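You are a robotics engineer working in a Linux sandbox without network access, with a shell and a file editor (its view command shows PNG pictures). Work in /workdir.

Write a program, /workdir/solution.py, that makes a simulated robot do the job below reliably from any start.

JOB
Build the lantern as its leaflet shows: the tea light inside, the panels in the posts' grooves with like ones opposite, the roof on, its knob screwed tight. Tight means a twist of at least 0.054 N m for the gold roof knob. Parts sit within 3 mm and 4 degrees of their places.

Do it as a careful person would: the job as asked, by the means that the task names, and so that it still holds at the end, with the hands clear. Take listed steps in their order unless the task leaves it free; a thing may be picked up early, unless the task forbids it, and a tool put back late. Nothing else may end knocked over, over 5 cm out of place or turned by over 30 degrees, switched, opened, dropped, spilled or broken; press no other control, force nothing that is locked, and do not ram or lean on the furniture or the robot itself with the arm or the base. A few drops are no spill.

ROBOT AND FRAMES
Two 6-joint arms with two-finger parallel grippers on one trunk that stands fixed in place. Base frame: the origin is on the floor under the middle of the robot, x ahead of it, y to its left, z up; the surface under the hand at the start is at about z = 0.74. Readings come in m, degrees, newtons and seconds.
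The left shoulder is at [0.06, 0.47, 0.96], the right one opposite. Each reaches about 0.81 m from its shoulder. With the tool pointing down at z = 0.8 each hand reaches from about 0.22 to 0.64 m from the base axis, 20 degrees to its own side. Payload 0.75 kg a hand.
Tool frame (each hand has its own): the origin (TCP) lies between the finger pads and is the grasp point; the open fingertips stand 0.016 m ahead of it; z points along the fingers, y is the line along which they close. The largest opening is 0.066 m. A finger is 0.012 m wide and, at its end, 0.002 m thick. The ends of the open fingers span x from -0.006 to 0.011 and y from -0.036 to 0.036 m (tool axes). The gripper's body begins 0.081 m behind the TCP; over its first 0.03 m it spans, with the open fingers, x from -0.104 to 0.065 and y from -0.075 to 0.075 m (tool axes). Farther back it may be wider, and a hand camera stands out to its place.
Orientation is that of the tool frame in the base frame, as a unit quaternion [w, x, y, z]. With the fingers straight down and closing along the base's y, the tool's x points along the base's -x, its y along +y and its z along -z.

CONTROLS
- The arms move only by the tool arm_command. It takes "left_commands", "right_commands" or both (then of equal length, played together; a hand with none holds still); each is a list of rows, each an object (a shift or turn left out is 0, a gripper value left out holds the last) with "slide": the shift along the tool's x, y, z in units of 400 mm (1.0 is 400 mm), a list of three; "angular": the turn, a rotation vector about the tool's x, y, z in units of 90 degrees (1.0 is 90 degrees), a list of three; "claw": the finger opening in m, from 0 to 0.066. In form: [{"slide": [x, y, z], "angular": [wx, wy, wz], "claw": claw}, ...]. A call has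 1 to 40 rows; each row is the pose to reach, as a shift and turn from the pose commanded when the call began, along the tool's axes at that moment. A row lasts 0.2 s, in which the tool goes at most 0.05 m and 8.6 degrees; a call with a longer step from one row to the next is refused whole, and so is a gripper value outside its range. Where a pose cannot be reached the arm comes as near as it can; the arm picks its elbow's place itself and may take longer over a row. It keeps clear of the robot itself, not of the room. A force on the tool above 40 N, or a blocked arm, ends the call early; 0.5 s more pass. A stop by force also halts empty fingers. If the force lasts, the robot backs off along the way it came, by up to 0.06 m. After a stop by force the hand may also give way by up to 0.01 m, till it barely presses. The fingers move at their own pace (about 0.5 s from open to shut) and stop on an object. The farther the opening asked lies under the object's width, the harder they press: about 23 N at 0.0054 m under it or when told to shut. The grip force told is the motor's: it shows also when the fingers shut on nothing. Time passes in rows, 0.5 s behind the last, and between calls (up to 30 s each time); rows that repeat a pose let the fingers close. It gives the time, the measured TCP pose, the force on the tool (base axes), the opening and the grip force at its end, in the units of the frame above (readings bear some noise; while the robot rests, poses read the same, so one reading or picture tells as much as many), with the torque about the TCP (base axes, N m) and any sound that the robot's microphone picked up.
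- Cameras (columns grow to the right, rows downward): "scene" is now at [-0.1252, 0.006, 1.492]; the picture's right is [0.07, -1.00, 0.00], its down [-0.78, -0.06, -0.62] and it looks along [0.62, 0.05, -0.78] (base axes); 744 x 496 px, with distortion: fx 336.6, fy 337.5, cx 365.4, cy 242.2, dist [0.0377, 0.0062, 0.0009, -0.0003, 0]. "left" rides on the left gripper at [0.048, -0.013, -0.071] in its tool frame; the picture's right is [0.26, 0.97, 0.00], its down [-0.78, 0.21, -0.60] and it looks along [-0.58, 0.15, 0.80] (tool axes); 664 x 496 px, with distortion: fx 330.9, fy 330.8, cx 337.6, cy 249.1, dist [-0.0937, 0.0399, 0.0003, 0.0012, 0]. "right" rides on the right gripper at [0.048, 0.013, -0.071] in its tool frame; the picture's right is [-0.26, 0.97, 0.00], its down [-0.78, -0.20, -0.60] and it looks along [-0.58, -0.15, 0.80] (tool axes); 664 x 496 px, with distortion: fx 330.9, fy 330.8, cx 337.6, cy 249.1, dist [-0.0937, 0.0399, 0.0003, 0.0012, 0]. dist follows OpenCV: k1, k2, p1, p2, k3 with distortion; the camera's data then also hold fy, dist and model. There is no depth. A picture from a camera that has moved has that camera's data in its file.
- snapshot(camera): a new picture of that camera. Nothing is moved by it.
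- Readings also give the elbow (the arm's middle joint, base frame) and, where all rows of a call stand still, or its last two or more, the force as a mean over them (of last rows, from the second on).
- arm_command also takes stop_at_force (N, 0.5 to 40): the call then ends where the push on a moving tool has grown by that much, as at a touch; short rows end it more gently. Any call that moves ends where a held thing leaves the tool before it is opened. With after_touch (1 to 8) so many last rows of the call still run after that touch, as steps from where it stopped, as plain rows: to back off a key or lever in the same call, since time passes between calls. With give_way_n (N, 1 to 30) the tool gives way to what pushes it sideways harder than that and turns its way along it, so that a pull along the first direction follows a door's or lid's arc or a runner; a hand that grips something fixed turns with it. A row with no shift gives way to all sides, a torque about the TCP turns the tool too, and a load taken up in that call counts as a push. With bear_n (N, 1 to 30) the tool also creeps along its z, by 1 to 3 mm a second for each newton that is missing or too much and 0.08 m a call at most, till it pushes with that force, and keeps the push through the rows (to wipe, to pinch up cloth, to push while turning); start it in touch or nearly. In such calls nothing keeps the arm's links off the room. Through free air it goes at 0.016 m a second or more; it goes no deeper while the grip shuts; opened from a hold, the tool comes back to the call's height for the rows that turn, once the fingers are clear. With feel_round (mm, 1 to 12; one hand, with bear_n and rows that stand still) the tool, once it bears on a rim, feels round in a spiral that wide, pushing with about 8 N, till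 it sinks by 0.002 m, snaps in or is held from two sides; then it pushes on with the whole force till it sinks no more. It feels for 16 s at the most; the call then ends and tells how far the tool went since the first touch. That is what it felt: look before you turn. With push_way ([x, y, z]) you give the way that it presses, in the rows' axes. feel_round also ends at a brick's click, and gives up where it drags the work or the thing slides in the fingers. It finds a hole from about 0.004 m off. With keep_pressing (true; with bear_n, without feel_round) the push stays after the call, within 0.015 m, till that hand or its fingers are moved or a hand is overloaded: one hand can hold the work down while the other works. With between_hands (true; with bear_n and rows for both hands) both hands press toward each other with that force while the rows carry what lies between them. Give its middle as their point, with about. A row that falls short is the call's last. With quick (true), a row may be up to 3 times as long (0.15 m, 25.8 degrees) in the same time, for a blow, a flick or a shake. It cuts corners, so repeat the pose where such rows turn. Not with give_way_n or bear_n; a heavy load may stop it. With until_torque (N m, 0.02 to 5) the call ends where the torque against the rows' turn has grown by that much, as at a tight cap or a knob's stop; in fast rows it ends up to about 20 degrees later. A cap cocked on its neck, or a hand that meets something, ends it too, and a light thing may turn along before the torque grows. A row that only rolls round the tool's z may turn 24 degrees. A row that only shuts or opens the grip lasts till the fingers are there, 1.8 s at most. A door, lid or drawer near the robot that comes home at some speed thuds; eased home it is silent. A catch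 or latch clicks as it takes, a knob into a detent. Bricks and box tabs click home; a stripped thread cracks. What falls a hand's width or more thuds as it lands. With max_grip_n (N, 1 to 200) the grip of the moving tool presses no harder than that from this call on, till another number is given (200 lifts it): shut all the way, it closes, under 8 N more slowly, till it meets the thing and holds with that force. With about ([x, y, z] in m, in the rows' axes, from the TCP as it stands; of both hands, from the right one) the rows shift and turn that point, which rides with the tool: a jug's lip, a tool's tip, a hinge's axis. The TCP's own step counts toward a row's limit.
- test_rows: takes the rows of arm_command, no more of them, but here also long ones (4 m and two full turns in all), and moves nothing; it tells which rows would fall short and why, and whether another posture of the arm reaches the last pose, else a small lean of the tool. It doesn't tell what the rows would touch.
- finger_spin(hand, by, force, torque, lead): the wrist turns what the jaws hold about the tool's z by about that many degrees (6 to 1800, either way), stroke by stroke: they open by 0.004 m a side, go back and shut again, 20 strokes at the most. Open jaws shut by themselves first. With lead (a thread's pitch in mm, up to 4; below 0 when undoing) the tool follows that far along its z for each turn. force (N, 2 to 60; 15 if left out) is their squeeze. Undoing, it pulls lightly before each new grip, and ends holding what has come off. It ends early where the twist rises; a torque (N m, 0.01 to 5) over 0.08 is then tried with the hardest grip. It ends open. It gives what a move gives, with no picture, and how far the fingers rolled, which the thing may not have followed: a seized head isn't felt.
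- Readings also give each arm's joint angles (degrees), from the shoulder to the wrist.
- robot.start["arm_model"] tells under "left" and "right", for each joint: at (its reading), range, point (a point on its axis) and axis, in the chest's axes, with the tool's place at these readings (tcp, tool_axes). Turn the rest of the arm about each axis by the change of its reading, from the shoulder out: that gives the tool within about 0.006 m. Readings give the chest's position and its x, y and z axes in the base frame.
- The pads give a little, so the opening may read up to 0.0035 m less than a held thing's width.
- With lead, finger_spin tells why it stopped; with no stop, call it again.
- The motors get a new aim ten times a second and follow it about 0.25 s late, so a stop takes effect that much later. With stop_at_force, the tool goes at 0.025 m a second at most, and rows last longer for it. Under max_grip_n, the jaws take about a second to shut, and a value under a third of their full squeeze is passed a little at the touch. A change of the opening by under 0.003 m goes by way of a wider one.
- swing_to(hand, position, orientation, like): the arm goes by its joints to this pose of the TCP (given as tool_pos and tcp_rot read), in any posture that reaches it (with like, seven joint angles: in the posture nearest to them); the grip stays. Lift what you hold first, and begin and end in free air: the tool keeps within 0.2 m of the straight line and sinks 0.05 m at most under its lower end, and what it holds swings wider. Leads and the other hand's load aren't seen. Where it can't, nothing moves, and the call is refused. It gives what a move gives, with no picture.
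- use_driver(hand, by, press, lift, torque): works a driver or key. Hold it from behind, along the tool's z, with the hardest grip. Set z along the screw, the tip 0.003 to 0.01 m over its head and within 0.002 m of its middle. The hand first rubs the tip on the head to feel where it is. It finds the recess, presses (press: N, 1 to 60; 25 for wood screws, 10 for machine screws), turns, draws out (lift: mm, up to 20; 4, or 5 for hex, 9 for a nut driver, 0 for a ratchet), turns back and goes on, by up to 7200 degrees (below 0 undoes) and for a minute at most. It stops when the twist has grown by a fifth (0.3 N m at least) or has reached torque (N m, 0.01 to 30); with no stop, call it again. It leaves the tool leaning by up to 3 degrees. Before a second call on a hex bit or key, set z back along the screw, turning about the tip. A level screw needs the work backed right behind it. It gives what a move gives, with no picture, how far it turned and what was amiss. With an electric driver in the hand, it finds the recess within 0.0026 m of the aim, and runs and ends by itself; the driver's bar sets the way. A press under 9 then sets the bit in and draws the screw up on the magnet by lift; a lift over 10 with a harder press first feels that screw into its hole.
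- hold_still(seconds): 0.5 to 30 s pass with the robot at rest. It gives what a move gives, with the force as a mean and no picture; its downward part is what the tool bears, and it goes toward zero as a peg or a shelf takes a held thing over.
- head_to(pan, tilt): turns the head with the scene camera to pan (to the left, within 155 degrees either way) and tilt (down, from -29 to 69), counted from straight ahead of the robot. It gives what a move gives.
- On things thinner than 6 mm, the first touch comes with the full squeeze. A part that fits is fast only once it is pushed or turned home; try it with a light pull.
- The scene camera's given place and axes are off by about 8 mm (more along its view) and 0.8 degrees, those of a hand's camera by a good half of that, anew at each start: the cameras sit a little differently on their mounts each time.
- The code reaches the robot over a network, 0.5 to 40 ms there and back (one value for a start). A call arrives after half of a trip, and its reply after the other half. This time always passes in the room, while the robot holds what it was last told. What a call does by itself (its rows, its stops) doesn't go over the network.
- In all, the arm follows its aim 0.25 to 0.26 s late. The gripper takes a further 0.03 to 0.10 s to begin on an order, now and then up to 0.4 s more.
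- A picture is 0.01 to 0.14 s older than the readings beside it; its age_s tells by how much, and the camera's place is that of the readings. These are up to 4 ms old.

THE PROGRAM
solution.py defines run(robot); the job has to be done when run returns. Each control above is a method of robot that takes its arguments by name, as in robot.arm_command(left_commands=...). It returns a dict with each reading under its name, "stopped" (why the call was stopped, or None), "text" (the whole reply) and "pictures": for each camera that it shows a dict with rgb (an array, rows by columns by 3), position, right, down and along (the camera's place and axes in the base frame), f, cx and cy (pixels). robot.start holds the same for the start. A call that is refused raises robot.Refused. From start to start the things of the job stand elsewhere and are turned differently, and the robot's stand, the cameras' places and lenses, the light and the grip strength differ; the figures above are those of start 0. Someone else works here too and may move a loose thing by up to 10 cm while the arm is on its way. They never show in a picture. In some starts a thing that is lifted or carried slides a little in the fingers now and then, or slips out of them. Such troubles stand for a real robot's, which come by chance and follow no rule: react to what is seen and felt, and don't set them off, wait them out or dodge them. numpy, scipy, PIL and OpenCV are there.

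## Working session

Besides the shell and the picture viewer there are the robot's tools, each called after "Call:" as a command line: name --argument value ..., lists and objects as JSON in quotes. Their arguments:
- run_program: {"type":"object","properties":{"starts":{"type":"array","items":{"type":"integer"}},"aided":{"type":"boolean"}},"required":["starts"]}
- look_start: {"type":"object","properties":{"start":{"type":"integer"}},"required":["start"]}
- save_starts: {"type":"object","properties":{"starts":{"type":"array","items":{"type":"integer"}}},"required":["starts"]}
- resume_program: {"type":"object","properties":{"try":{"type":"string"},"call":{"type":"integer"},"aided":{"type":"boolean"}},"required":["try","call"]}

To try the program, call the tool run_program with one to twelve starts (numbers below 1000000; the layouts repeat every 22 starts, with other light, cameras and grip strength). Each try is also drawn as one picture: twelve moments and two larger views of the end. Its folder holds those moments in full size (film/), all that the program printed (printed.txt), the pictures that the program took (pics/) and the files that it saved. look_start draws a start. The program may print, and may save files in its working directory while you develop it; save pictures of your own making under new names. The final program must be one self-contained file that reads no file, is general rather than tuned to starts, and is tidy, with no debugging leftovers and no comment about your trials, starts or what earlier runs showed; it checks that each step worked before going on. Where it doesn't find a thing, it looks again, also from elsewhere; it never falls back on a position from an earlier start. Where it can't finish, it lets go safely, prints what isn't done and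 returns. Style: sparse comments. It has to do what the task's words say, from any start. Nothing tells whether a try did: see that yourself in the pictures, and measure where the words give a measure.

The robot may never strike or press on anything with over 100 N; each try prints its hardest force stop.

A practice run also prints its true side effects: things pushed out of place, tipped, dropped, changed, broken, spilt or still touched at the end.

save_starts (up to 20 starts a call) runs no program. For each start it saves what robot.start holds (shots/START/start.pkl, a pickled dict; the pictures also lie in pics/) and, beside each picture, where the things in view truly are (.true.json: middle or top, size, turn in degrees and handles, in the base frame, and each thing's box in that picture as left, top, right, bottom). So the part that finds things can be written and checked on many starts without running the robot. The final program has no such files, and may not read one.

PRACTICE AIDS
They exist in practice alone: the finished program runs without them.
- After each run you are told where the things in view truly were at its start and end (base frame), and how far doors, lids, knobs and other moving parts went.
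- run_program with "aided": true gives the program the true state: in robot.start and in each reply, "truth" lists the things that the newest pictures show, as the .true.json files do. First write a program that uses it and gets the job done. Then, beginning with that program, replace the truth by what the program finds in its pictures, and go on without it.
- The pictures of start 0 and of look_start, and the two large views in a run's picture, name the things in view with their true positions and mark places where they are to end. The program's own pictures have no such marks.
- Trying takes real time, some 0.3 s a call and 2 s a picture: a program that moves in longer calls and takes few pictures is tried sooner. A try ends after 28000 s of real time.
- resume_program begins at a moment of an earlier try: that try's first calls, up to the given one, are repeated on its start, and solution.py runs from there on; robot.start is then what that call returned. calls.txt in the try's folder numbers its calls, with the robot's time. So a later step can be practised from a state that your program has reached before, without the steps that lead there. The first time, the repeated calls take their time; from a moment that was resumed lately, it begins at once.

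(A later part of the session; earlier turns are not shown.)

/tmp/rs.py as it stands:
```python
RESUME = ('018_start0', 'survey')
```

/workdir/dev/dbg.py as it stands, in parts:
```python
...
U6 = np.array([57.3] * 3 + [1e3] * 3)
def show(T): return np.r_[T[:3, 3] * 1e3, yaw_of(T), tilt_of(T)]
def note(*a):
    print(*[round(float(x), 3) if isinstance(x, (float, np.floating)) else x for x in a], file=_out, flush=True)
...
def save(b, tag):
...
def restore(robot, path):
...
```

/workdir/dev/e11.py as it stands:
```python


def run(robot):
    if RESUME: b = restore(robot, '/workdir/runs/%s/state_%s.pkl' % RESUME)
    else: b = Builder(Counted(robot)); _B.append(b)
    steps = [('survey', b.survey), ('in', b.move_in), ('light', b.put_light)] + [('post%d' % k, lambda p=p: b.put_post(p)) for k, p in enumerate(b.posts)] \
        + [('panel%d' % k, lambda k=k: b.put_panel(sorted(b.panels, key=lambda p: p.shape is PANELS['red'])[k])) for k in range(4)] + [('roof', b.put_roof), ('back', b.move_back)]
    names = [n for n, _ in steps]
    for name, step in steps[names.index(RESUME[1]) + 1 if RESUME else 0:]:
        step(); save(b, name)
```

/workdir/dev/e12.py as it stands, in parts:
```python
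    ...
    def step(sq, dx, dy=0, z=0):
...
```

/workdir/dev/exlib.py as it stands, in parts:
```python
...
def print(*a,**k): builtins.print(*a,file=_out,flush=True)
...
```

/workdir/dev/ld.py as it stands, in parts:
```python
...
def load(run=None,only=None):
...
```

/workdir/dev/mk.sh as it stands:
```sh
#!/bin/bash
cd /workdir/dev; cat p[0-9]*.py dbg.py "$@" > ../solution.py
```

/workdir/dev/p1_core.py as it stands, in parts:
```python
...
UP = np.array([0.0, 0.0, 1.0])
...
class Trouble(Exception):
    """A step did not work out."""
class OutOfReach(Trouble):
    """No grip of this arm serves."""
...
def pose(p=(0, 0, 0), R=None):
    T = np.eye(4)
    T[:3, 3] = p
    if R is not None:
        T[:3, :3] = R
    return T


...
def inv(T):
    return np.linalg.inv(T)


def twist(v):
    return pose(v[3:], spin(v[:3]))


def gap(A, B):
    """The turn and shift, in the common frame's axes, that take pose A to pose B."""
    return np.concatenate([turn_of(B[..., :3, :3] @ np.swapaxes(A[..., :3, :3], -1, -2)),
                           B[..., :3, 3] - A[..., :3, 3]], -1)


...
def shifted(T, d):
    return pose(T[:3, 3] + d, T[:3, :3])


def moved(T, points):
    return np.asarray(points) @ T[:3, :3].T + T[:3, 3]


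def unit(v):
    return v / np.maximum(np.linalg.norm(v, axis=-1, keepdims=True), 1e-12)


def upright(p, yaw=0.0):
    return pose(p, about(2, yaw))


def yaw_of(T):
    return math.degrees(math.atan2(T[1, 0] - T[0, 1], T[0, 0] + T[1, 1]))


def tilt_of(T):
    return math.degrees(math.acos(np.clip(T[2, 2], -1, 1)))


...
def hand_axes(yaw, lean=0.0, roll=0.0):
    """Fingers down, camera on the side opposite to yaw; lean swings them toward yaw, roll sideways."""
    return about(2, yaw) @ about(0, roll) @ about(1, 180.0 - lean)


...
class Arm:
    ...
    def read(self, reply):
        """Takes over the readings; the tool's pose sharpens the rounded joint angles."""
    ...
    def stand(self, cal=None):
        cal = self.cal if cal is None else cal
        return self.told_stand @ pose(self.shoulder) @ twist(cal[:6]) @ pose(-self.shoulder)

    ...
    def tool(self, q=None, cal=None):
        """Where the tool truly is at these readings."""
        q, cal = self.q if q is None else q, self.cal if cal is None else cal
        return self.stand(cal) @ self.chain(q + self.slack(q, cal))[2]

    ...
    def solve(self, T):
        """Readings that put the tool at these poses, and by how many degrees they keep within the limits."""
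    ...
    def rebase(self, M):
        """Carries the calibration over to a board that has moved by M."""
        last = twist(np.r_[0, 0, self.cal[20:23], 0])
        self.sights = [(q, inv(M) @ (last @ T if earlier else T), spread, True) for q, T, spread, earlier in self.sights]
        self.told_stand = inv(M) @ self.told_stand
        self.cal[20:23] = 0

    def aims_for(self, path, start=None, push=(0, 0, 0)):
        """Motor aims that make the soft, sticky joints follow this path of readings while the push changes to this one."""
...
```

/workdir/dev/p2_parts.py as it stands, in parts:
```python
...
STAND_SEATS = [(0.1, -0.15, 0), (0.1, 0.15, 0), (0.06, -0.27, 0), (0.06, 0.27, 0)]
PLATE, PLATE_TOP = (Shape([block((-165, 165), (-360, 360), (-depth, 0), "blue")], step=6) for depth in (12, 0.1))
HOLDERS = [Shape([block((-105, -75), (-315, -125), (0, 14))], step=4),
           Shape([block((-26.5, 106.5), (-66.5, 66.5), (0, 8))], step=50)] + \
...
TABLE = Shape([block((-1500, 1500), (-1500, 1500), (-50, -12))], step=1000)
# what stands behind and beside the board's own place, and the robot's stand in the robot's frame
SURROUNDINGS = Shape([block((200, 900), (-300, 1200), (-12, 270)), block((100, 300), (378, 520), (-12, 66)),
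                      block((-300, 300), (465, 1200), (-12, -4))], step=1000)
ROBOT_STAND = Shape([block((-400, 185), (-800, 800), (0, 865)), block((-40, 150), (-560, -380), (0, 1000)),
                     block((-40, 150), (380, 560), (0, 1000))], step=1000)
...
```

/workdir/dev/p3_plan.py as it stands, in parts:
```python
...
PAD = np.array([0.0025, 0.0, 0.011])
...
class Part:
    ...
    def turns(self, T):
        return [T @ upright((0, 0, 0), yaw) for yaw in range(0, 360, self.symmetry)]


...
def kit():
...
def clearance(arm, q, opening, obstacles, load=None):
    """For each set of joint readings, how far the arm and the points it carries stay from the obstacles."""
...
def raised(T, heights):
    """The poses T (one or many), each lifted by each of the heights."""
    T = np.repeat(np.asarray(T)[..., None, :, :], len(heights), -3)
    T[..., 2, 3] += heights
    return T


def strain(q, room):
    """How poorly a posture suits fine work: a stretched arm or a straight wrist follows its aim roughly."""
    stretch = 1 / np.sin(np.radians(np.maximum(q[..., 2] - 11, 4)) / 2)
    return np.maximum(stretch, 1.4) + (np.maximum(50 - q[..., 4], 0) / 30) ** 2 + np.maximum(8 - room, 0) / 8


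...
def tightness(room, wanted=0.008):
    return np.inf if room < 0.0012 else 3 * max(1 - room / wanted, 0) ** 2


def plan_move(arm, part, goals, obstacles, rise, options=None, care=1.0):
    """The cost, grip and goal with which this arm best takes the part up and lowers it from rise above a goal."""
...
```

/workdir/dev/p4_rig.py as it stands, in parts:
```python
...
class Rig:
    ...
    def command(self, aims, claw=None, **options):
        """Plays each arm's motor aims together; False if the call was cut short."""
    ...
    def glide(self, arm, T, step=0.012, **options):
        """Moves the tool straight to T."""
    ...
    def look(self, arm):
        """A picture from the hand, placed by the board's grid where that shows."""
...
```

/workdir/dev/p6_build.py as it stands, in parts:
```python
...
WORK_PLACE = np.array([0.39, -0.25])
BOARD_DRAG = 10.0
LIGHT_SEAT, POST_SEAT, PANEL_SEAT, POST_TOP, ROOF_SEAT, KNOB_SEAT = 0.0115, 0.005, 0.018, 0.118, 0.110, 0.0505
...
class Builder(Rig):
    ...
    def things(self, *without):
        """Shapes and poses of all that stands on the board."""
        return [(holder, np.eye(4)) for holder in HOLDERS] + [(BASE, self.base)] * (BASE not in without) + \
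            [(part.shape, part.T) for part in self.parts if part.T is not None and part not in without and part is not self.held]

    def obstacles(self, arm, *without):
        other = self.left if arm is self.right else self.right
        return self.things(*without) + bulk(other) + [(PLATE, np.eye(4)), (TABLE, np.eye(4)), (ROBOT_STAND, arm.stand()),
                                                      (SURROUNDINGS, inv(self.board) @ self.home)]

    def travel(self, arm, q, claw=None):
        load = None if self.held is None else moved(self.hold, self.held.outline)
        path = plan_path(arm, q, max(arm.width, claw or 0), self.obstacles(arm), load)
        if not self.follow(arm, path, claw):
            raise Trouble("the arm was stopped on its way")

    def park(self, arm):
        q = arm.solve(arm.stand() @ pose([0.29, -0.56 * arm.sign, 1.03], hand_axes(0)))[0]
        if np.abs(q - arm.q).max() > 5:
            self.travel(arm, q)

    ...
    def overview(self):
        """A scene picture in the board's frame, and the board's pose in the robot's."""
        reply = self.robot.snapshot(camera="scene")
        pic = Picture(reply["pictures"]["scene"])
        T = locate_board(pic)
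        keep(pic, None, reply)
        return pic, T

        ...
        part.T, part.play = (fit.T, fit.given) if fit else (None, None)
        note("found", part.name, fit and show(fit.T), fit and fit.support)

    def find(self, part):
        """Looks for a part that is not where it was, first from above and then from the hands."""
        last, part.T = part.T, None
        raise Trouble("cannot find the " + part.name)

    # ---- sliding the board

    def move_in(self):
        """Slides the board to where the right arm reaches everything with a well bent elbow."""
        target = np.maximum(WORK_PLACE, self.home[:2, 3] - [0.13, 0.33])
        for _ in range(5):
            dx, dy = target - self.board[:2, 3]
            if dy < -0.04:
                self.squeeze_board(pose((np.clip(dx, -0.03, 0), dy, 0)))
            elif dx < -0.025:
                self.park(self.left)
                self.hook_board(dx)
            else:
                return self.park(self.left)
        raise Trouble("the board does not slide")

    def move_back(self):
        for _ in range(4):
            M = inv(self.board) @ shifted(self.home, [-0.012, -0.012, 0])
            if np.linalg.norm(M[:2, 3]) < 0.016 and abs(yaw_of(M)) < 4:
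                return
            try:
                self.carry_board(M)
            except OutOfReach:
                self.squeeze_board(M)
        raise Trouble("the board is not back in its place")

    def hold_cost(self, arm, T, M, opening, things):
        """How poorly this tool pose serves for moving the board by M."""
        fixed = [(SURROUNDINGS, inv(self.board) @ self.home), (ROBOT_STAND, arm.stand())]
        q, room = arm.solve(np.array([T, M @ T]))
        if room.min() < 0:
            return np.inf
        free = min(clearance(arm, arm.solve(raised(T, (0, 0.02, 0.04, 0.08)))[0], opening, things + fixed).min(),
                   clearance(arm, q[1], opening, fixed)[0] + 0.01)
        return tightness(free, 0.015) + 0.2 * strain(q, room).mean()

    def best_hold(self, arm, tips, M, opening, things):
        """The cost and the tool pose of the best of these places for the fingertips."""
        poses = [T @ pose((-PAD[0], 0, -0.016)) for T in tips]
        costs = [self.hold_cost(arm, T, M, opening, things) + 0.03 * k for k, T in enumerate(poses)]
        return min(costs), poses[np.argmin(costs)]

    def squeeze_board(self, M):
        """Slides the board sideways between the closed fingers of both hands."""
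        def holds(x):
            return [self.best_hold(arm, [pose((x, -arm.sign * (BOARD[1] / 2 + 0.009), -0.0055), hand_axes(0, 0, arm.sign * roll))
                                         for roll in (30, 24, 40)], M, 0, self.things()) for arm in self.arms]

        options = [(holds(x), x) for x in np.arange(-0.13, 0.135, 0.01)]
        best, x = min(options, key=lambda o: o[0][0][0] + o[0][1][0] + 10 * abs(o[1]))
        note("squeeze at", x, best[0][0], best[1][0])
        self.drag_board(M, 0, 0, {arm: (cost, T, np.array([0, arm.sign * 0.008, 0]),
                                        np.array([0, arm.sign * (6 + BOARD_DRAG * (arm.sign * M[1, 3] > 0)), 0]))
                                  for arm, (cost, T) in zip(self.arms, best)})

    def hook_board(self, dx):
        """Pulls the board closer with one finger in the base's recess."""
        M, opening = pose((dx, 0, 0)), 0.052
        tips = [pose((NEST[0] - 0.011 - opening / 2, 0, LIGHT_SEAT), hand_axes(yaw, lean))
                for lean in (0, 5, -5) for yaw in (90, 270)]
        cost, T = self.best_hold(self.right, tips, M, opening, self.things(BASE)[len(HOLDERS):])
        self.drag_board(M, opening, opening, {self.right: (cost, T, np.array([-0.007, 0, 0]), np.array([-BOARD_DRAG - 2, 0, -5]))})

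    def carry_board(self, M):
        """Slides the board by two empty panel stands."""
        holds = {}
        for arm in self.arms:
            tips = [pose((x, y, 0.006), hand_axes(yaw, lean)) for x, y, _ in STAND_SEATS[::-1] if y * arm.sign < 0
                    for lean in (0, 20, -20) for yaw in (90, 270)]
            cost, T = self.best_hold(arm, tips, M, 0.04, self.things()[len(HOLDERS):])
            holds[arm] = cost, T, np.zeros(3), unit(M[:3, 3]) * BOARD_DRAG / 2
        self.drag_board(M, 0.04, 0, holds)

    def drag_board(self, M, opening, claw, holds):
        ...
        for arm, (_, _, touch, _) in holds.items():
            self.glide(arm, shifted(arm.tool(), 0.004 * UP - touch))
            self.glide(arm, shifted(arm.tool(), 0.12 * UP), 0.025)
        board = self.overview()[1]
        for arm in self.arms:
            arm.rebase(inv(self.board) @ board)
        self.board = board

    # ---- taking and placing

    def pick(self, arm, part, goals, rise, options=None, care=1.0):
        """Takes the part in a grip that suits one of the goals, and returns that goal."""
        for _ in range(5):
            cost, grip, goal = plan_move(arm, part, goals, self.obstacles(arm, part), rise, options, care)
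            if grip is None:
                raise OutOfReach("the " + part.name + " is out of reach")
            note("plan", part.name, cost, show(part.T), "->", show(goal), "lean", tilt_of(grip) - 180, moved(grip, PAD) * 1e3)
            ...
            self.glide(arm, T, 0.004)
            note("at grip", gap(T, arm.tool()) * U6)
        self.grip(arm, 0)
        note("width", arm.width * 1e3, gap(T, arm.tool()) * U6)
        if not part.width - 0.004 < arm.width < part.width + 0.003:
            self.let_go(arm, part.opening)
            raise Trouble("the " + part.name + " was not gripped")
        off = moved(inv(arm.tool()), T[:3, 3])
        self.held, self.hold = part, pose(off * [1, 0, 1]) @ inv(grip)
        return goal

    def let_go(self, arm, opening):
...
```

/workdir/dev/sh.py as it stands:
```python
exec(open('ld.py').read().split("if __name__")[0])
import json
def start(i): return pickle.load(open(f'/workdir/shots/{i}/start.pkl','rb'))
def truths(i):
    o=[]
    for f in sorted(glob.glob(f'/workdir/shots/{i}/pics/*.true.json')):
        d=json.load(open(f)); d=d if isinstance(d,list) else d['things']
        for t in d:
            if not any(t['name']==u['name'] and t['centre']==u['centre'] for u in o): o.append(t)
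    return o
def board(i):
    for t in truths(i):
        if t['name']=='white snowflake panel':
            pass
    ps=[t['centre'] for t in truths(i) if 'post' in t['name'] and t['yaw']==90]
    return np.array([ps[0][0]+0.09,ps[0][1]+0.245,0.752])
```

View /workdir/runs/021_start0/film.png

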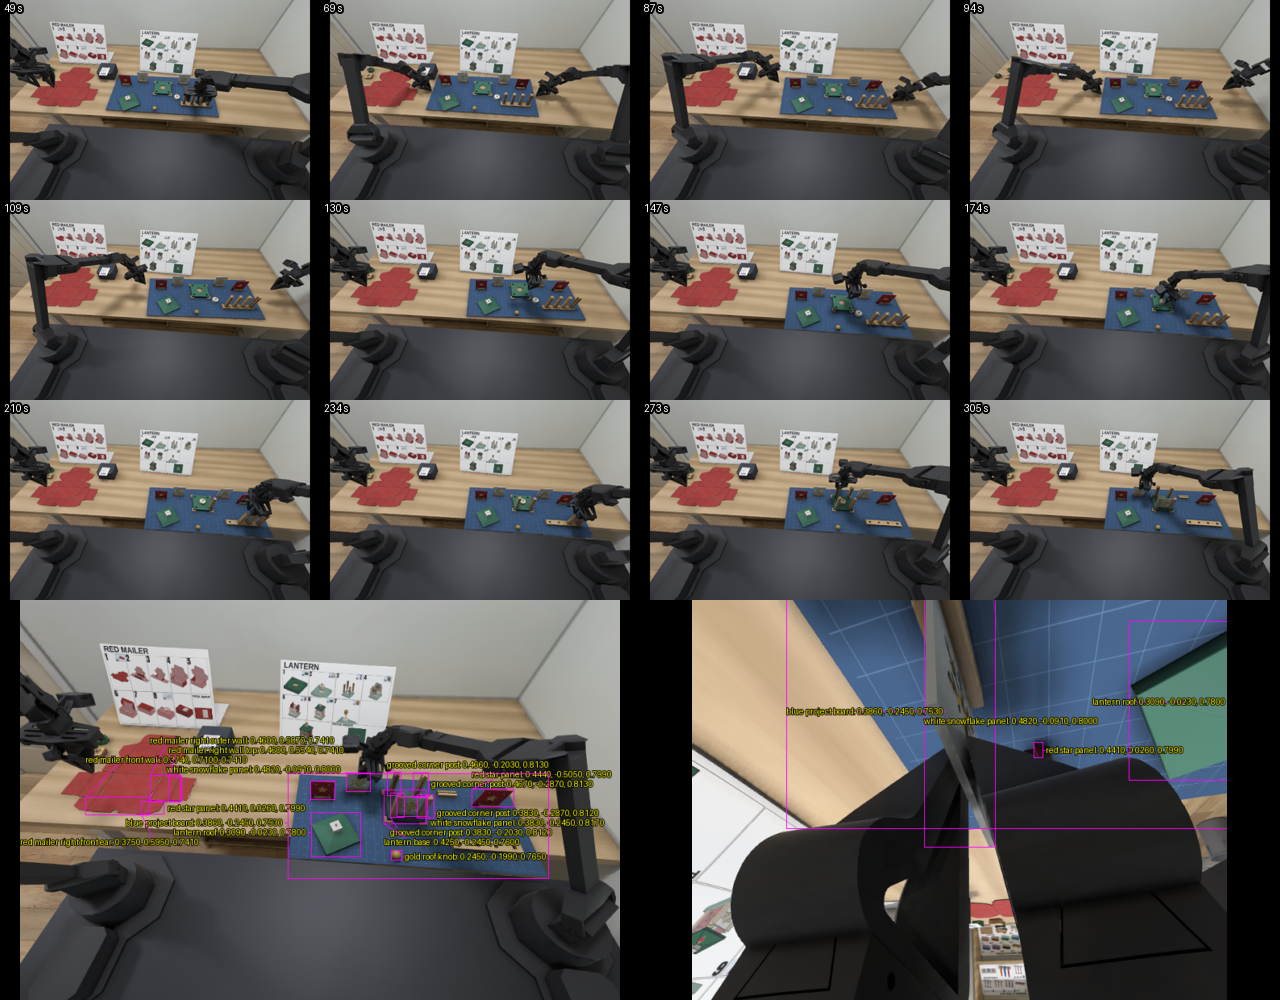

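```bash
cd /workdir/dev; cat ld.py; cat > t.py <<'E'
exec(open('sh.py').read())
import itertools
seen=0
for f in sorted(glob.glob('/workdir/runs/0*/pic*.pkl')):
    d=pickle.load(open(f,'rb'))
    for t in d.get('truth') or []:
        if 'feeder' in t['name'] and seen<4: print(f,t); seen+=1
    if seen>=4: break
E
python3 t.py
```

```text
import sys,glob,os
_src=''.join(open('/workdir/dev/'+f).read() for f in sorted(os.listdir('/workdir/dev')) if f[0]=='p' and f[1].isdigit() and f.endswith('.py'))+open('/workdir/dev/dbg.py').read()
open('/tmp/all_%d.py'%os.getpid(),'w').write(_src)
exec(compile(_src,'/tmp/all_%d.py'%os.getpid(),'exec'))
def rundir(run=None):
    if run is None: return sorted(glob.glob('/workdir/runs/*/'),key=os.path.getmtime)[-1]
    return sorted(glob.glob(f'/workdir/runs/{run}*/'))[-1]
def load(run=None,only=None):
    out={}
    for f in sorted(glob.glob(rundir(run)+'pic[0-9]*.pkl')):
        n=int(f[-7:-4])
        if only and n not in only: continue
        d=pickle.load(open(f,'rb'))
        K=d['K']; p=Picture(dict(rgb=cv2.imdecode(d.pop('png'),1),f=K[0,0],fy=K[1,1],cx=K[0,2],cy=K[1,2],dist=d['dist'],right=[1,0,0],down=[0,1,0],along=[0,0,1],position=[0,0,0]))
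        vars(p).update(d); p.number=n; out[n]=p
    return out
def sheet(ims,cols=3,sc=1,out='/tmp/m.png',rot=False,labels=None):
    o=[]
    for i,im in enumerate(ims):
        lab=labels[i] if labels else str(getattr(im,'number',''))
        im=getattr(im,'rgb',im)
        if rot: im=im[::-1,::-1]
        im=cv2.resize(im,None,fx=sc,fy=sc,interpolation=cv2.INTER_CUBIC if sc>1 else cv2.INTER_AREA)
        cv2.putText(im,lab,(4,14),0,0.5,(255,255,0),1); o.append(im)
    H=max(i.shape[0] for i in o);W=max(i.shape[1] for i in o)
    o=[np.pad(i,((0,H-i.shape[0]),(0,W-i.shape[1]),(0,0))) for i in o]
    while len(o)%cols: o.append(np.zeros_like(o[0]))
    cv2.imwrite(out,np.vstack([np.hstack(o[i:i+cols]) for i in range(0,len(o),cols)])[...,::-1])
def ortho(p,T,u0,u1,v0,v1,res,gamma=1):
    """view of the plane z=0 of frame T; u right, v up"""
    U,V=np.meshgrid(np.arange(u0,u1,res)+res/2,np.arange(v1,v0,-res)-res/2)
    uv=p.project(moved(T,np.stack([U,V,0*U],-1))).astype(np.float32)
    im=cv2.remap(p.rgb,uv[...,0],uv[...,1],cv2.INTER_CUBIC)
    return (255*(im/255.)**gamma).astype(np.uint8)
def ticks(im,u0,u1,v0,v1,res,st):
    im=im.copy()
    for u in np.arange(math.ceil(u0/st)*st,u1,st):
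        x=int(round((u-u0)/res)); im[::4,x:x+1]=(0,255,255); cv2.putText(im,'%g'%round(u*1e3,1),(x+1,im.shape[0]-3),0,0.35,(255,255,0),1)
    for v in np.arange(math.ceil(v0/st)*st,v1,st):
        y=int(round((v1-v)/res)); im[y:y+1,::4]=(0,255,255); cv2.putText(im,'%g'%round(v*1e3,1),(1,y-1),0,0.35,(255,255,0),1)
    return im
U6=np.array([57.3]*3+[1e3]*3)
def overlay(shape,T,p,sc=4,others=(),pad=25,size=None):
    e=Edges(shape,T,p,others)
    if not len(e.uv): return np.zeros((50,50,3),np.uint8)
    e.search(4)
    lo=np.maximum(e.uv.min(0)-pad,0).astype(int); hi=np.minimum(e.uv.max(0)+pad,p.rgb.shape[1::-1]).astype(int)
    if size: sc=size/max(hi-lo)
    im=cv2.resize((255*(p.rgb[lo[1]:hi[1],lo[0]:hi[0]]/255.)**0.75).astype(np.uint8),None,fx=sc,fy=sc,interpolation=cv2.INTER_CUBIC)
    m=np.minimum(1,2*(e.strengths*np.exp(-0.5*e.offsets**2)).max(1))
    for uv,k,w,o in zip(e.uv,m,e.weight,e.open):
        c=(0,0,255) if not o or w==0 else (int(255*(1-k)),int(255*k),0)
        cv2.circle(im,tuple((((uv-lo+0.5)*sc-0.5)*16).round().astype(int).tolist()),16,c,-1,cv2.LINE_AA,4)
    return im[::-1,::-1].copy()
def show(T): return np.r_[T[:3,3]*1e3,yaw_of(T),tilt_of(T)]
if __name__=='__main__':
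    n=list(map(int,sys.argv[4:])); P=load(None if sys.argv[1]=='-' else sys.argv[1],n)
    sheet([P[i] for i in n],int(sys.argv[2]),float(sys.argv[3]),rot=True)
/workdir/runs/016_start10/pic002.pkl {'name': 'label feeder', 'centre': [0.716, 0.41, 0.777], 'size': [0.12, 0.118, 0.075], 'yaw': -90.0, 'tilt': 0, 'foot_top_z': [0.74, 0.815]}
/workdir/runs/016_start10/pic003.pkl {'name': 'label feeder', 'centre': [0.716, 0.41, 0.777], 'size': [0.12, 0.118, 0.075], 'yaw': -90.0, 'tilt': 0, 'foot_top_z': [0.74, 0.815]}
/workdir/runs/016_start10/pic004.pkl {'name': 'label feeder', 'centre': [0.716, 0.41, 0.777], 'size': [0.12, 0.118, 0.075], 'yaw': -90.0, 'tilt': 0, 'foot_top_z': [0.74, 0.815]}
/workdir/runs/016_start10/pic005.pkl {'name': 'label feeder', 'centre': [0.716, 0.41, 0.777], 'size': [0.12, 0.118, 0.075], 'yaw': -90.0, 'tilt': 0, 'foot_top_z': [0.74, 0.815]}
```

```bash
cd /workdir/dev; sed -i 's/block((100, 300), (378, 520), (-12, 66))/block((104, 230), (379, 505), (-12, 64)),\n                      block((94, 110), (395, 485), (55, 65))/' p2_parts.py; cat > t.py <<'E'
exec(open('sh.py').read())
np.set_printoptions(precision=1)
light,posts,panels,roof,knob=kit()
a=Arm('left',start(0)); a.told_stand=inv(pose(board(0)))
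print('lean ytip: panel, surroundings, plate/table')
for lean in (30,35,40,45,50):
    for y in (280,286,292,297):
        T=pose((0.06,y/1e3,0.008),hand_axes(270,lean))@pose((-PAD[0],0,-0.016))
        q=a.solve(T)[0]
        print(lean,y,[round(clearance(a,q,0.034,o)[0]*1e3,1) for o in ([(panels[3].shape,panels[3].T)],[(SURROUNDINGS,np.eye(4))],[(PLATE,np.eye(4)),(TABLE,np.eye(4))])],q)
for i in range(22):
    o=[]
    for p,n in ((light,'light'),(roof,'lantern roof'),(knob,'knob')):
        for t in truths(i):
            if n in t['name']: o.append((p.shape,upright(np.r_[(np.array(t['centre'])-board(i))[:2],0],t['yaw'])))
    s=[]
    for name in ('left','right'):
        a=Arm(name,start(i)); a.told_stand=inv(pose(board(i)))
        T=pose((0.06,-a.sign*0.29,0.008),hand_axes(a.sign*90,40))@pose((-PAD[0],0,-0.016))
        q,room=a.solve(T); M=pose(np.r_[np.maximum([0.39,-0.25],board(i)[:2]-[0.13,0.33])-board(i)[:2],0]); q2,room2=a.solve(M@T)
        s.append('%s clear %.1f room %.0f %.0f elbow %.0f %.0f'%(name,clearance(a,q,0.034,o)[0]*1e3,room,room2,q[2],q2[2]))
    print(i,*s)
E
python3 t.py
```

```text
lean ytip: panel, surroundings, plate/table
30 280 [np.float64(-6.5), np.float64(15.0), np.float64(4.2)] [   7.3   46.8   78.6   36.5   56.4 -103.9]
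30 286 [np.float64(-2.7), np.float64(11.2), np.float64(4.2)] [   6.7   46.7   78.8   36.5   56.6 -104.5]
30 292 [np.float64(2.0), np.float64(7.5), np.float64(4.2)] [   6.    46.6   79.    36.4   56.9 -105.1]
30 297 [np.float64(6.4), np.float64(5.2), np.float64(4.2)] [   5.4   46.5   79.2   36.4   57.1 -105.6]
35 280 [np.float64(-2.7), np.float64(11.5), np.float64(3.6)] [   5.5   47.7   79.1   42.5   57.7 -109.4]
35 286 [np.float64(2.8), np.float64(7.6), np.float64(3.6)] [   4.8   47.6   79.2   42.4   58.  -109.9]
35 292 [np.float64(8.4), np.float64(4.7), np.float64(3.6)] [   4.2   47.6   79.4   42.3   58.3 -110.5]
35 297 [np.float64(13.3), np.float64(3.3), np.float64(3.6)] [   3.6   47.5   79.5   42.1   58.6 -110.9]
40 280 [np.float64(3.8), np.float64(5.5), np.float64(3.1)] [   3.8   48.9   79.3   48.1   59.5 -114.5]
40 286 [np.float64(9.7), np.float64(0.8), np.float64(3.1)] [   3.1   48.9   79.4   47.9   59.9 -115. ]
40 292 [np.float64(15.5), np.float64(-3.0), np.float64(3.1)] [   2.4   48.8   79.5   47.7   60.3 -115.4]
40 297 [np.float64(15.5), np.float64(-5.1), np.float64(3.1)] [   1.9   48.8   79.5   47.5   60.6 -115.8]
45 280 [np.float64(11.3), np.float64(-3.1), np.float64(2.6)] [   2.2   50.4   79.2   53.2   61.9 -119.1]
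45 286 [np.float64(15.5), np.float64(-8.3), np.float64(2.6)] [   1.5   50.4   79.2   53.    62.3 -119.5]
45 292 [np.float64(15.5), np.float64(-12.0), np.float64(2.6)] [   0.8   50.3   79.3   52.7   62.7 -119.9]
45 297 [np.float64(15.5), np.float64(-12.7), np.float64(2.6)] [   0.3   50.3   79.3   52.5   63.  -120.2]
50 280 [np.float64(15.5), np.float64(-10.0), np.float64(2.1)] [   0.7   52.1   78.8   58.    64.6 -123.3]
50 286 [np.float64(15.5), np.float64(-16.0), np.float64(2.1)] [   0.    52.1   78.8   57.6   65.1 -123.6]
50 292 [np.float64(15.5), np.float64(-20.3), np.float64(2.1)] [  -0.6   52.1   78.8   57.3   65.5 -123.9]
50 297 [np.float64(15.5), np.float64(-20.3), np.float64(2.1)] [  -1.2   52.1   78.8   57.    65.9 -124.1]
0 left clear 50.0 room 19 21 elbow 79 84 right clear 50.0 room 19 27 elbow 78 97
1 left clear 50.0 room 32 21 elbow 108 84 right clear 50.0 room 32 27 elbow 107 97
2 left clear 19.8 room 26 21 elbow 93 84 right clear 50.0 room 26 27 elbow 95 97
3 left clear 12.9 room 26 21 elbow 93 84 right clear 50.0 room 26 27 elbow 95 97
4 left clear 11.5 room 10 17 elbow 60 75 right clear 35.9 room 9 24 elbow 59 90
5 left clear 21.7 room 26 21 elbow 93 84 right clear 50.0 room 26 27 elbow 95 97
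6 left clear 20.4 room 18 21 elbow 78 84 right clear 50.0 room 19 27 elbow 80 97
7 left clear 50.0 room 26 21 elbow 95 84 right clear 50.0 room 25 27 elbow 91 97
8 left clear 50.0 room 19 21 elbow 79 84 right clear 50.0 room 19 27 elbow 78 97
9 left clear 50.0 room 26 21 elbow 95 84 right clear 50.0 room 25 27 elbow 91 97
10 left clear 12.6 room 9 17 elbow 58 75 right clear 50.0 room 10 24 elbow 60 90
11 left clear 32.2 room 32 21 elbow 108 84 right clear 50.0 room 32 27 elbow 107 97
12 left clear 50.0 room 14 21 elbow 69 84 right clear 50.0 room 18 27 elbow 77 97
13 left clear 24.3 room 17 21 elbow 74 84 right clear 50.0 room 19 27 elbow 79 97
14 left clear -4.0 room 19 21 elbow 79 84 right clear 50.0 room 19 27 elbow 78 97
15 left clear 29.5 room 26 21 elbow 95 84 right clear 50.0 room 26 28 elbow 94 97
16 left clear 44.7 room 26 21 elbow 95 84 right clear 50.0 room 26 27 elbow 94 97
17 left clear 50.0 room 26 21 elbow 93 84 right clear 5.5 room 26 27 elbow 95 97
18 left clear 50.0 room 18 21 elbow 78 84 right clear 50.0 room 19 27 elbow 79 97
19 left clear 34.3 room 30 21 elbow 103 83 right clear 50.0 room 32 27 elbow 108 97
20 left clear 19.2 room 14 21 elbow 69 84 right clear 11.5 room 18 28 elbow 77 97
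21 left clear 1.6 room 32 21 elbow 108 84 right clear 8.6 room 31 27 elbow 104 97
```

```bash
cd /workdir/dev; python3 - <<'E'
s=open('p6_build.py').read()
a=s.index("    # ---- sliding the board"); b=s.index("    # ---- taking and placing")
s=s[:a]+'''    # ---- sliding the board

    def move_in(self):
        """Slides the board to where the right arm reaches everything with a well bent elbow."""
        self.slide_board(upright(np.r_[np.maximum(WORK_PLACE, self.home[:2, 3] - [0.13, 0.33]), self.home[2, 3]]))
        self.park(self.left)

    def move_back(self):
        self.slide_board(shifted(self.home, [-0.008, -0.012, 0]))

    def slide_board(self, target):
        """Grips the two outer panel stands and slides the board to this pose in the robot's frame."""
        for _ in range(4):
            M = inv(self.board) @ target
            if np.linalg.norm(M[:2, 3]) < 0.02 and abs(yaw_of(M)) < 4:
                return
            holds = {arm: self.plan_hold(arm, M, self.things()[len(HOLDERS):]) for arm in self.arms}
            for arm, T in holds.items():
                self.travel(arm, arm.solve(shifted(T, 0.05 * UP))[0], HOLD_OPENING)
                self.look(arm)
                self.glide(arm, shifted(T, 0.008 * UP))
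                self.glide(arm, T, 0.004)
                note("at hold", gap(T, arm.tool()) * U6)
            self.drag_board(M)
            for arm in self.arms:
                self.glide(arm, shifted(arm.tool(), 0.14 * UP), 0.02)
            board = self.overview()[1]
            for arm in self.arms:
                arm.rebase(inv(self.board) @ board)
            self.board = board
        raise Trouble("the board does not slide")

    def plan_hold(self, arm, M, things):
        """The tool pose in which this hand best grips its stand for a move of the board by M."""
        x, y, _ = max(STAND_SEATS, key=lambda seat: -arm.sign * seat[1])
        fixed = [(SURROUNDINGS, inv(self.board) @ self.home), (ROBOT_STAND, arm.stand())]
        best, least = None, np.inf
        for lean, out in itertools.product(range(0, 45, 5), np.arange(-0.02, 0.0251, 0.0025)):
            T = pose((x, y - arm.sign * out, 0.004 + lean * 1e-4), hand_axes(90 * arm.sign, lean)) @ pose((-PAD[0], 0, -0.016))
            q, room = arm.solve(np.vstack([raised(T, (0, 0.015, 0.03, 0.06)), [M @ T]]))
            free = min(clearance(arm, q[:4], HOLD_OPENING, things).min(), clearance(arm, q, HOLD_OPENING, fixed).min() + 0.002)
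            cost = tightness(free, 0.02) + 0.2 * strain(q, room).mean() + 5 * abs(out)
            if room.min() > 0 and cost < least:
                best, least = T, cost
        note("hold", arm.name, least, best is not None and (show(best), 180 - tilt_of(best)))
        if best is None:
            raise OutOfReach("there is no room to take hold of the board")
        return best

    def drag_board(self, M):
        way = gap(np.eye(4), M)
        steps = math.ceil(max(np.linalg.norm(way[3:]), 0.3 * abs(way[2])) / 0.012)
        push = unit(way[3:]) * BOARD_DRAG / 2 + 2 * UP
        self.command({arm: [arm.aim] for arm in self.arms}, 0)
        note("widths", [arm.width for arm in self.arms])
        if all(0.015 < arm.width < 0.024 for arm in self.arms):
            paths = {arm: arm.solve(np.array([twist(way * k / steps) for k in range(steps + 1)]) @ arm.tool())[0] for arm in self.arms}
            for k in range(0, steps, 4):
                ok = self.command({arm: np.vstack([arm.aims_for(path[[k, k]], path[k], push)[:2 * (k == 0)], arm.aims_for(path[k + 1:k + 5], path[k], push)]) for arm, path in paths.items()})
                note("  push", *[x for arm, path in paths.items() for x in (gap(arm.tool(path[min(k + 4, steps)]), arm.tool())[3:] * 1e3, arm.force.round(), arm.width * 1e3)])
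                if not ok:
                    break
            self.command({arm: arm.aims_for(np.array([arm.q] * 3)) for arm in self.arms})
            note("  rest", *[arm.force.round() for arm in self.arms])
        self.command({arm: [arm.aim] for arm in self.arms}, HOLD_OPENING)

'''+s[b:]
s=s.replace("BOARD_DRAG = 10.0","BOARD_DRAG, HOLD_OPENING = 14.0, 0.032")
open('p6_build.py','w').write(s)
s=open('e11.py').read()
s=s.replace("        step(); save(b, name)","""        try: step()
        except Exception: save(b, 'crash'); raise
        save(b, name)
        if name == STOP: return""")
open('e11.py','w').write(s)
E
cat > rs.sh <<'E'
#!/bin/bash
# rs.sh RUN TAG [STOP] [file]
cd /workdir/dev
if [ -n "$1" ] && [ "$1" != - ]; then echo "RESUME = ('$1', '$2')" > /tmp/rs.py; grep "=== state $2 " ../runs/$1/out.txt; else echo "RESUME = None" > /tmp/rs.py; fi
echo "STOP = '$3'" >> /tmp/rs.py
./mk.sh /tmp/rs.py ${4:-e11.py}
E
cat > t.py <<'E'
exec(open('sh.py').read())
class R: start=start(0); Refused=Exception
b=restore(R,'/workdir/runs/021_start0/state_panel0.pkl'); arm=b.right; p=b.panels[1]
goals=[b.base@upright((0,0,0),0)@pose((0.042,0,PANEL_SEAT))]
c,g,G=plan_move(arm,p,[T for x in goals for T in p.turns(x)],b.obstacles(arm,p),0.114)
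arm.q=arm.solve(p.T@g)[0]; arm.width=0.0013; b.held=p; b.hold=inv(g); load=moved(b.hold,p.outline)
goal=arm.solve(shifted(G,0.114*UP)@g)[0]; heights=np.arange(17)*0.0125
for q in (arm.q,goal):
    col,room=arm.solve(raised(arm.tool(q),heights)); print(col[[0,4,8,12,16]],room); print(clearance(arm,col,arm.width,b.obstacles(arm),load)*1e3)
E
python3 t.py; ./rs.sh 018_start0 survey in
```

```text
[[ 36.24  40.14  73.88  19.49  52.27 -64.67]
 [ 36.25  36.33  70.65  18.1   58.95 -62.07]
 [ 36.27  33.75  65.38  17.02  66.45 -59.55]
 [ 36.28  32.7   57.6   16.25  74.94 -57.01]
 [ 36.3   33.91  45.91  15.85  85.04 -54.21]] [27.86 28.91 29.9  30.82 31.67 32.44 33.13 33.73 34.25 34.68 35.   35.21 35.3  35.26 35.06 34.69 34.09]
[-0.05 -3.54  8.96 21.46 33.96 46.46 50.   50.   50.   50.   50.   50.   50.   50.   50.   50.   50.  ]
[[ 20.87  15.26  88.82  20.6   67.56 -76.29]
 [ 20.89  13.57  81.58  19.73  75.98 -73.19]
 [ 20.9   13.44  72.21  19.31  84.97 -70.1 ]
 [ 20.91  15.31  59.79  19.42  94.98 -66.72]
 [ 20.93  20.76  41.12  20.43 107.5  -62.25]] [52.74 51.38 49.29 47.17 45.02 42.84 40.61 38.34 36.03 33.65 31.2  28.66 26.02 23.25 20.3  17.09 13.5 ]
[13.69 26.19 38.69 50.   50.   50.   50.   50.   50.   50.   50.   50.   50.   50.   50.   50.   50.  ]
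=== state survey call 23 t 53.2
```

Call:
resume_program --try "018_start0" --call 23 --aided true

```text
start 0: the program ran to its end; ended at 116 s after 40 calls; force stops 1, the hardest at 45 N; side effects: none; picture: runs/022_start0/film.png
truly, at the start (base frame, m): battery tea light middle [0.46, -0.081, 0.771], turned 3.0 degrees; grooved corner post middle [0.41, -0.125, 0.809], turned 0.0 degrees; grooved corner post middle [0.41, -0.175, 0.809], turned 0.0 degrees; grooved corner post middle [0.41, -0.225, 0.809], turned 90.0 degrees; grooved corner post middle [0.41, -0.275, 0.809], turned -90.0 degrees; white snowflake panel middle [0.599, 0.17, 0.8], turned -90.0 degrees; red star panel middle [0.559, -0.25, 0.8], turned -90.0 degrees; white snowflake panel middle [0.599, -0.13, 0.8], turned -90.0 degrees; red star panel middle [0.559, 0.29, 0.8], turned -90.0 degrees; lantern roof middle [0.403, 0.241, 0.781], turned -149.0 degrees; gold roof knob middle [0.356, 0.063, 0.767], turned -175.0 degrees; blue project board middle [0.5, 0.02, 0.754], turned -90.0 degrees; lantern base middle [0.54, 0.02, 0.761], turned -90.0 degrees
truly, at the end (base frame, m): battery tea light middle [0.346, -0.334, 0.77], turned 2.0 degrees; grooved corner post middle [0.292, -0.384, 0.807], turned 0.0 degrees; grooved corner post middle [0.292, -0.434, 0.807], turned 0.0 degrees; grooved corner post middle [0.291, -0.484, 0.807], turned 90.0 degrees; grooved corner post middle [0.291, -0.534, 0.807], turned -90.0 degrees; white snowflake panel middle [0.481, -0.091, 0.8], turned -90.0 degrees; red star panel middle [0.438, -0.543, 0.799], turned -90.0 degrees; white snowflake panel middle [0.479, -0.388, 0.8], turned -90.0 degrees; red star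 panel middle [0.442, 0.025, 0.799], turned -90.0 degrees; lantern roof middle [0.295, -0.014, 0.779], turned -151.0 degrees; gold roof knob middle [0.239, -0.192, 0.765], turned -177.0 degrees; red mailer right front ear middle [0.375, 0.595, 0.741], turned to -0.0 degrees (shut 90.0, open 0.0); red mailer front wall middle [0.374, 0.71, 0.741], turned to 0.0 degrees (shut 90.0, open 0.0); red mailer right wall top middle [0.46, 0.554, 0.741], turned to 0.0 degrees (shut 90.0, open 0.0); red mailer right outer wall middle [0.46, 0.587, 0.741], turned to -0.0 degrees (shut 90.0, open 0.0); red mailer right inner wall middle [0.46, 0.522, 0.741], turned to 0.0 degrees (shut 90.0, open 0.0)
truly, parts that move: red mailer right front ear turns from 90 (shut) to 0 (open) degrees: -0 at the start, -0 to -0 on the way, -0 at the end; red mailer front wall turns from 90 (shut) to 0 (open) degrees: 0 at the start, 0 to 0 on the way, 0 at the end; red mailer right wall top turns from 90 (shut) to 0 (open) degrees: 0 at the start, 0 to 0 on the way, 0 at the end; red mailer right outer wall turns from 90 (shut) to 0 (open) degrees: -0 at the start, -0 to -0 on the way, -0 at the end; red mailer right inner wall turns from 90 (shut) to 0 (open) degrees: 0 at the start, 0 to 0 on the way, 0 at the end; red mailer right back ear turns from 90 (shut) to 0 (open) degrees: 0 at the start, 0 to 0 on the way, 0 at the end
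```

```bash
cd /workdir/dev; cat ../runs/022_start0/out.txt | grep -v "^  pic" | cut -c1-200
```

```text
hold left 1.826 (array([ 60.  , 297.13,  22.04, -90.  , 145.  ]), 35.0)
hold right 0.884 (array([  60.  , -298.37,   21.86,   90.  ,  140.  ]), 40.0)
look left miss [-0.13  0.04  0.19 -1.02 -0.34  0.7 ]
at hold [-0.06 -0.33 -0.19  1.6   1.49  0.7 ]
look right miss [-0.07  0.02 -0.21 -0.32 -0.13  1.56]
at hold [ 0.04 -0.82 -0.11  2.32  0.52  2.5 ]
widths [0.019, 0.0188]
  push [ 2.12  5.06 -0.8 ] [13.  5. -7.] 19.5 [-0.84  4.53  0.83] [ 8.  8. -3.] 18.9
  push [ 2.1   6.72 -1.5 ] [14.  5. -5.] 19.2 [-0.96  1.42  1.19] [ 6.  6. -1.] 18.9
  push [ 7.04 13.26 -1.2 ] [13. 10. -4.] 19.2 [ 2.07 -8.8   2.33] [ 9.  0. -5.] 1.2
  push [-0.39  4.12 -0.32] [-5. 12. -4.] 19.2 [  0.66 -12.16   1.25] [ 7. -2. -3.] 1.2
  push [11.47  8.86  2.01] [ 0. 17.  7.] 19.7 [ 0.02 -7.28  1.71] [ 9.  0. -4.] 1.2
  push [6.85 5.63 1.74] [-6. 20.  8.] 19.3 [  0.19 -10.29   1.36] [-2.  2.  3.] 1.2
  push [6.64 4.68 1.88] [-4. 18.  6.] 19.3 [ -0.78 -10.14   1.53] [-4.  2.  3.] 1.2
  rest [-5. 12.  9.] [ 0. -1.  2.]
board 0.571 0.677 308.676 [ 0.39 -0.2   0.76] -0.519 1.018
hold left 0.857 (array([ 60.  , 298.37,  21.86, -90.  , 140.  ]), 40.0)
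hold right 0.826 (array([  60.  , -298.37,   21.86,   90.  ,  140.  ]), 40.0)
look left miss [-0.22  0.51 -0.14 -0.52 -1.87  0.15]
at hold [-0.1  -0.42  0.18  0.37  0.02 -0.45]
look right miss [ 0.1   0.44 -0.    0.37 -0.18  0.09]
at hold [-0.11 -1.52 -0.18  5.99 -3.17 11.83]
cut short stopped in row 1 (right hand): the force on the tool passed its limit at 45 N (the readings are from after the stop); the commanded pose is now the measured one ['time_s: 98.8', "left joints
widths [0.0191, 0.021]
  push [2.19 5.38 0.12] [-9. 18.  2.] 19.1 [-1.06 -9.85  0.12] [-6.  4.  1.] 20.3
  push [2.88 4.4  0.2 ] [-4. 13. -2.] 19.1 [-0.94 -9.12  0.67] [-7.  4.  2.] 20.3
  rest [-6. 11.  5.] [-4.  1.  2.]
board 0.57 0.68 302.026 [ 0.39 -0.24  0.76] -0.669 0.977
=== state in call 63 t 115.7
```

```bash
cd /workdir/dev; python3 - <<'E'
s=open('p6_build.py').read()
a=s.index("    def drag_board"); b=s.index("    # ---- taking and placing")
s=s[:a]+'''    def drag_board(self, M):
        """Moves the board slowly, so that nothing rattles; the trailing hand pushes and neither pulls off its stand."""
        way = gap(np.eye(4), M)
        steps = math.ceil(max(np.linalg.norm(way[3:]), 0.3 * abs(way[2])) / 0.004)
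        x, y, _ = unit(way[3:]) * BOARD_DRAG
        self.command({arm: [arm.aim] for arm in self.arms}, 0)
        paths = {arm: arm.solve(np.array([twist(way * k / steps) for k in range(steps + 1)]) @ arm.tool())[0] for arm in self.arms}
        stretches = [([0] * 4, 1)] + [(range(k, min(k + 12, steps) + 1), 1) for k in range(0, steps, 12)] + [([steps] * 4, 0)]
        for rows, effort in stretches:
            if not all(0.015 < arm.width < 0.024 for arm in self.arms) or not self.command(
                    {arm: arm.aims_for(path[rows][1:], path[rows][0], effort * np.array([x / 2, arm.sign * (3 + max(arm.sign * y, 0)), 2]))
                     for arm, path in paths.items()}):
                break
            note("  push", *[x for arm, path in paths.items() for x in (gap(arm.tool(path[rows][-1]), arm.tool())[3:] * 1e3, arm.force.round(), arm.width * 1e3)])
        self.command({arm: arm.aims_for(np.array([arm.q] * 2)) for arm in self.arms}, HOLD_OPENING)

'''+s[b:]
s=s.replace("""        self.held, self.hold = part, pose(off * [1, 0, 1]) @ inv(grip)
""","""        self.held, self.hold = part, pose(off * [1, 0, 1]) @ inv(grip)
        self.glide(arm, shifted(arm.tool(), 0.03 * UP), 0.008)
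""")
open('p6_build.py','w').write(s)
E
./rs.sh 018_start0 survey in
```

```text
=== state survey call 23 t 53.2
```

Call:
resume_program --try "018_start0" --call 23 --aided true

```text
start 0: the program ran to its end; ended at 100 s after 23 calls; force stops 0; side effects: none; picture: runs/023_start0/film.png
truly, at the start (base frame, m): battery tea light middle [0.46, -0.081, 0.771], turned 3.0 degrees; grooved corner post middle [0.41, -0.125, 0.809], turned 0.0 degrees; grooved corner post middle [0.41, -0.175, 0.809], turned 0.0 degrees; grooved corner post middle [0.41, -0.225, 0.809], turned 90.0 degrees; grooved corner post middle [0.41, -0.275, 0.809], turned -90.0 degrees; white snowflake panel middle [0.599, 0.17, 0.8], turned -90.0 degrees; red star panel middle [0.559, -0.25, 0.8], turned -90.0 degrees; white snowflake panel middle [0.599, -0.13, 0.8], turned -90.0 degrees; red star panel middle [0.559, 0.29, 0.8], turned -90.0 degrees; lantern roof middle [0.403, 0.241, 0.781], turned -149.0 degrees; gold roof knob middle [0.356, 0.063, 0.767], turned -175.0 degrees; blue project board middle [0.5, 0.02, 0.754], turned -90.0 degrees; lantern base middle [0.54, 0.02, 0.761], turned -90.0 degrees
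truly, at the end (base frame, m): battery tea light middle [0.342, -0.334, 0.769], turned 3.0 degrees; grooved corner post middle [0.291, -0.38, 0.807], turned 0.0 degrees; grooved corner post middle [0.292, -0.43, 0.807], turned 0.0 degrees; grooved corner post middle [0.292, -0.48, 0.807], turned 90.0 degrees; grooved corner post middle [0.292, -0.53, 0.807], turned -90.0 degrees; white snowflake panel middle [0.477, -0.084, 0.8], turned -90.0 degrees; red star panel middle [0.439, -0.504, 0.799], turned -90.0 degrees; white snowflake panel middle [0.478, -0.384, 0.8], turned -90.0 degrees; red star panel middle [0.436, 0.035, 0.799], turned -90.0 degrees; lantern roof middle [0.286, -0.011, 0.779], turned -150.0 degrees; gold roof knob middle [0.233, -0.189, 0.765], turned -176.0 degrees; red mailer right front ear middle [0.375, 0.595, 0.741], turned to -0.0 degrees (shut 90.0, open 0.0); red mailer front wall middle [0.374, 0.71, 0.741], turned to 0.0 degrees (shut 90.0, open 0.0); red mailer right wall top middle [0.46, 0.554, 0.741], turned to 0.0 degrees (shut 90.0, open 0.0); red mailer right outer wall middle [0.46, 0.587, 0.741], turned to -0.0 degrees (shut 90.0, open 0.0); red mailer right inner wall middle [0.46, 0.522, 0.741], turned to 0.0 degrees (shut 90.0, open 0.0)
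truly, parts that move: red mailer right front ear turns from 90 (shut) to 0 (open) degrees: -0 at the start, -0 to -0 on the way, -0 at the end; red mailer front wall turns from 90 (shut) to 0 (open) degrees: 0 at the start, 0 to 0 on the way, 0 at the end; red mailer right wall top turns from 90 (shut) to 0 (open) degrees: 0 at the start, 0 to 0 on the way, 0 at the end; red mailer right outer wall turns from 90 (shut) to 0 (open) degrees: -0 at the start, -0 to -0 on the way, -0 at the end; red mailer right inner wall turns from 90 (shut) to 0 (open) degrees: 0 at the start, 0 to 0 on the way, 0 at the end; red mailer right back ear turns from 90 (shut) to 0 (open) degrees: 0 at the start, 0 to 0 on the way, 0 at the end
```

```bash
cd /workdir/dev; cat ../runs/023_start0/out.txt | grep -v "^  pic" | cut -c1-200
```

```text
hold left 1.826 (array([ 60.  , 297.13,  22.04, -90.  , 145.  ]), 35.0)
hold right 0.884 (array([  60.  , -298.37,   21.86,   90.  ,  140.  ]), 40.0)
look left miss [-0.1  -0.    0.16 -0.94 -0.58  0.68]
at hold [ 0.05 -0.5  -0.01  1.28  1.69  0.32]
look right miss [-0.06  0.06 -0.25 -0.29  0.06  1.4 ]
at hold [ 0.13 -0.08  0.52 -1.39 -0.01 -0.74]
  push [ 0.14 -0.2  -0.03] [-2. 15.  5.] 19.1 [-0.03 -0.1  -0.07] [-3. -6.  4.] 19.1
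  push [ 0.61 -4.39 -0.22] [13. 12. -5.] 19.2 [-1.41  3.94  0.87] [ 9.  1. -6.] 19.2
  push [-1.69 -6.81 -0.32] [12.  7. -8.] 19.2 [-1.67  5.42  1.27] [ 8.  2. -6.] 19.1
  push [-4.01 -9.02 -0.29] [10.  6. -5.] 19.2 [-0.9   4.22  1.87] [ 9.  2. -5.] 19.1
  push [ -3.56 -10.36   1.76] [-9. 16.  6.] 19.1 [-1.97  5.61  2.09] [ 9.  2. -4.] 19.1
  push [ -4.84 -10.2    1.25] [-5. 12. -0.] 19.2 [-0.88  6.79  2.36] [ 8.  3. -5.] 19.1
  push [-3.78 -8.21  0.91] [-3. 13.  0.] 19.2 [-0.49  8.76  2.03] [-3. 11.  6.] 19.1
  push [-3.88 -8.2   0.93] [-5. 14. -0.] 19.2 [-0.67  8.95  1.77] [-4. 10.  6.] 19.1
  push [-3.8  -8.22  0.92] [-7. -1.  3.] 19.1 [-0.42  8.93  1.67] [-8. 14.  7.] 19.0
board 0.572 0.673 308.004 [ 0.38 -0.24  0.76] -0.05 0.927
=== state in call 46 t 100.5
```

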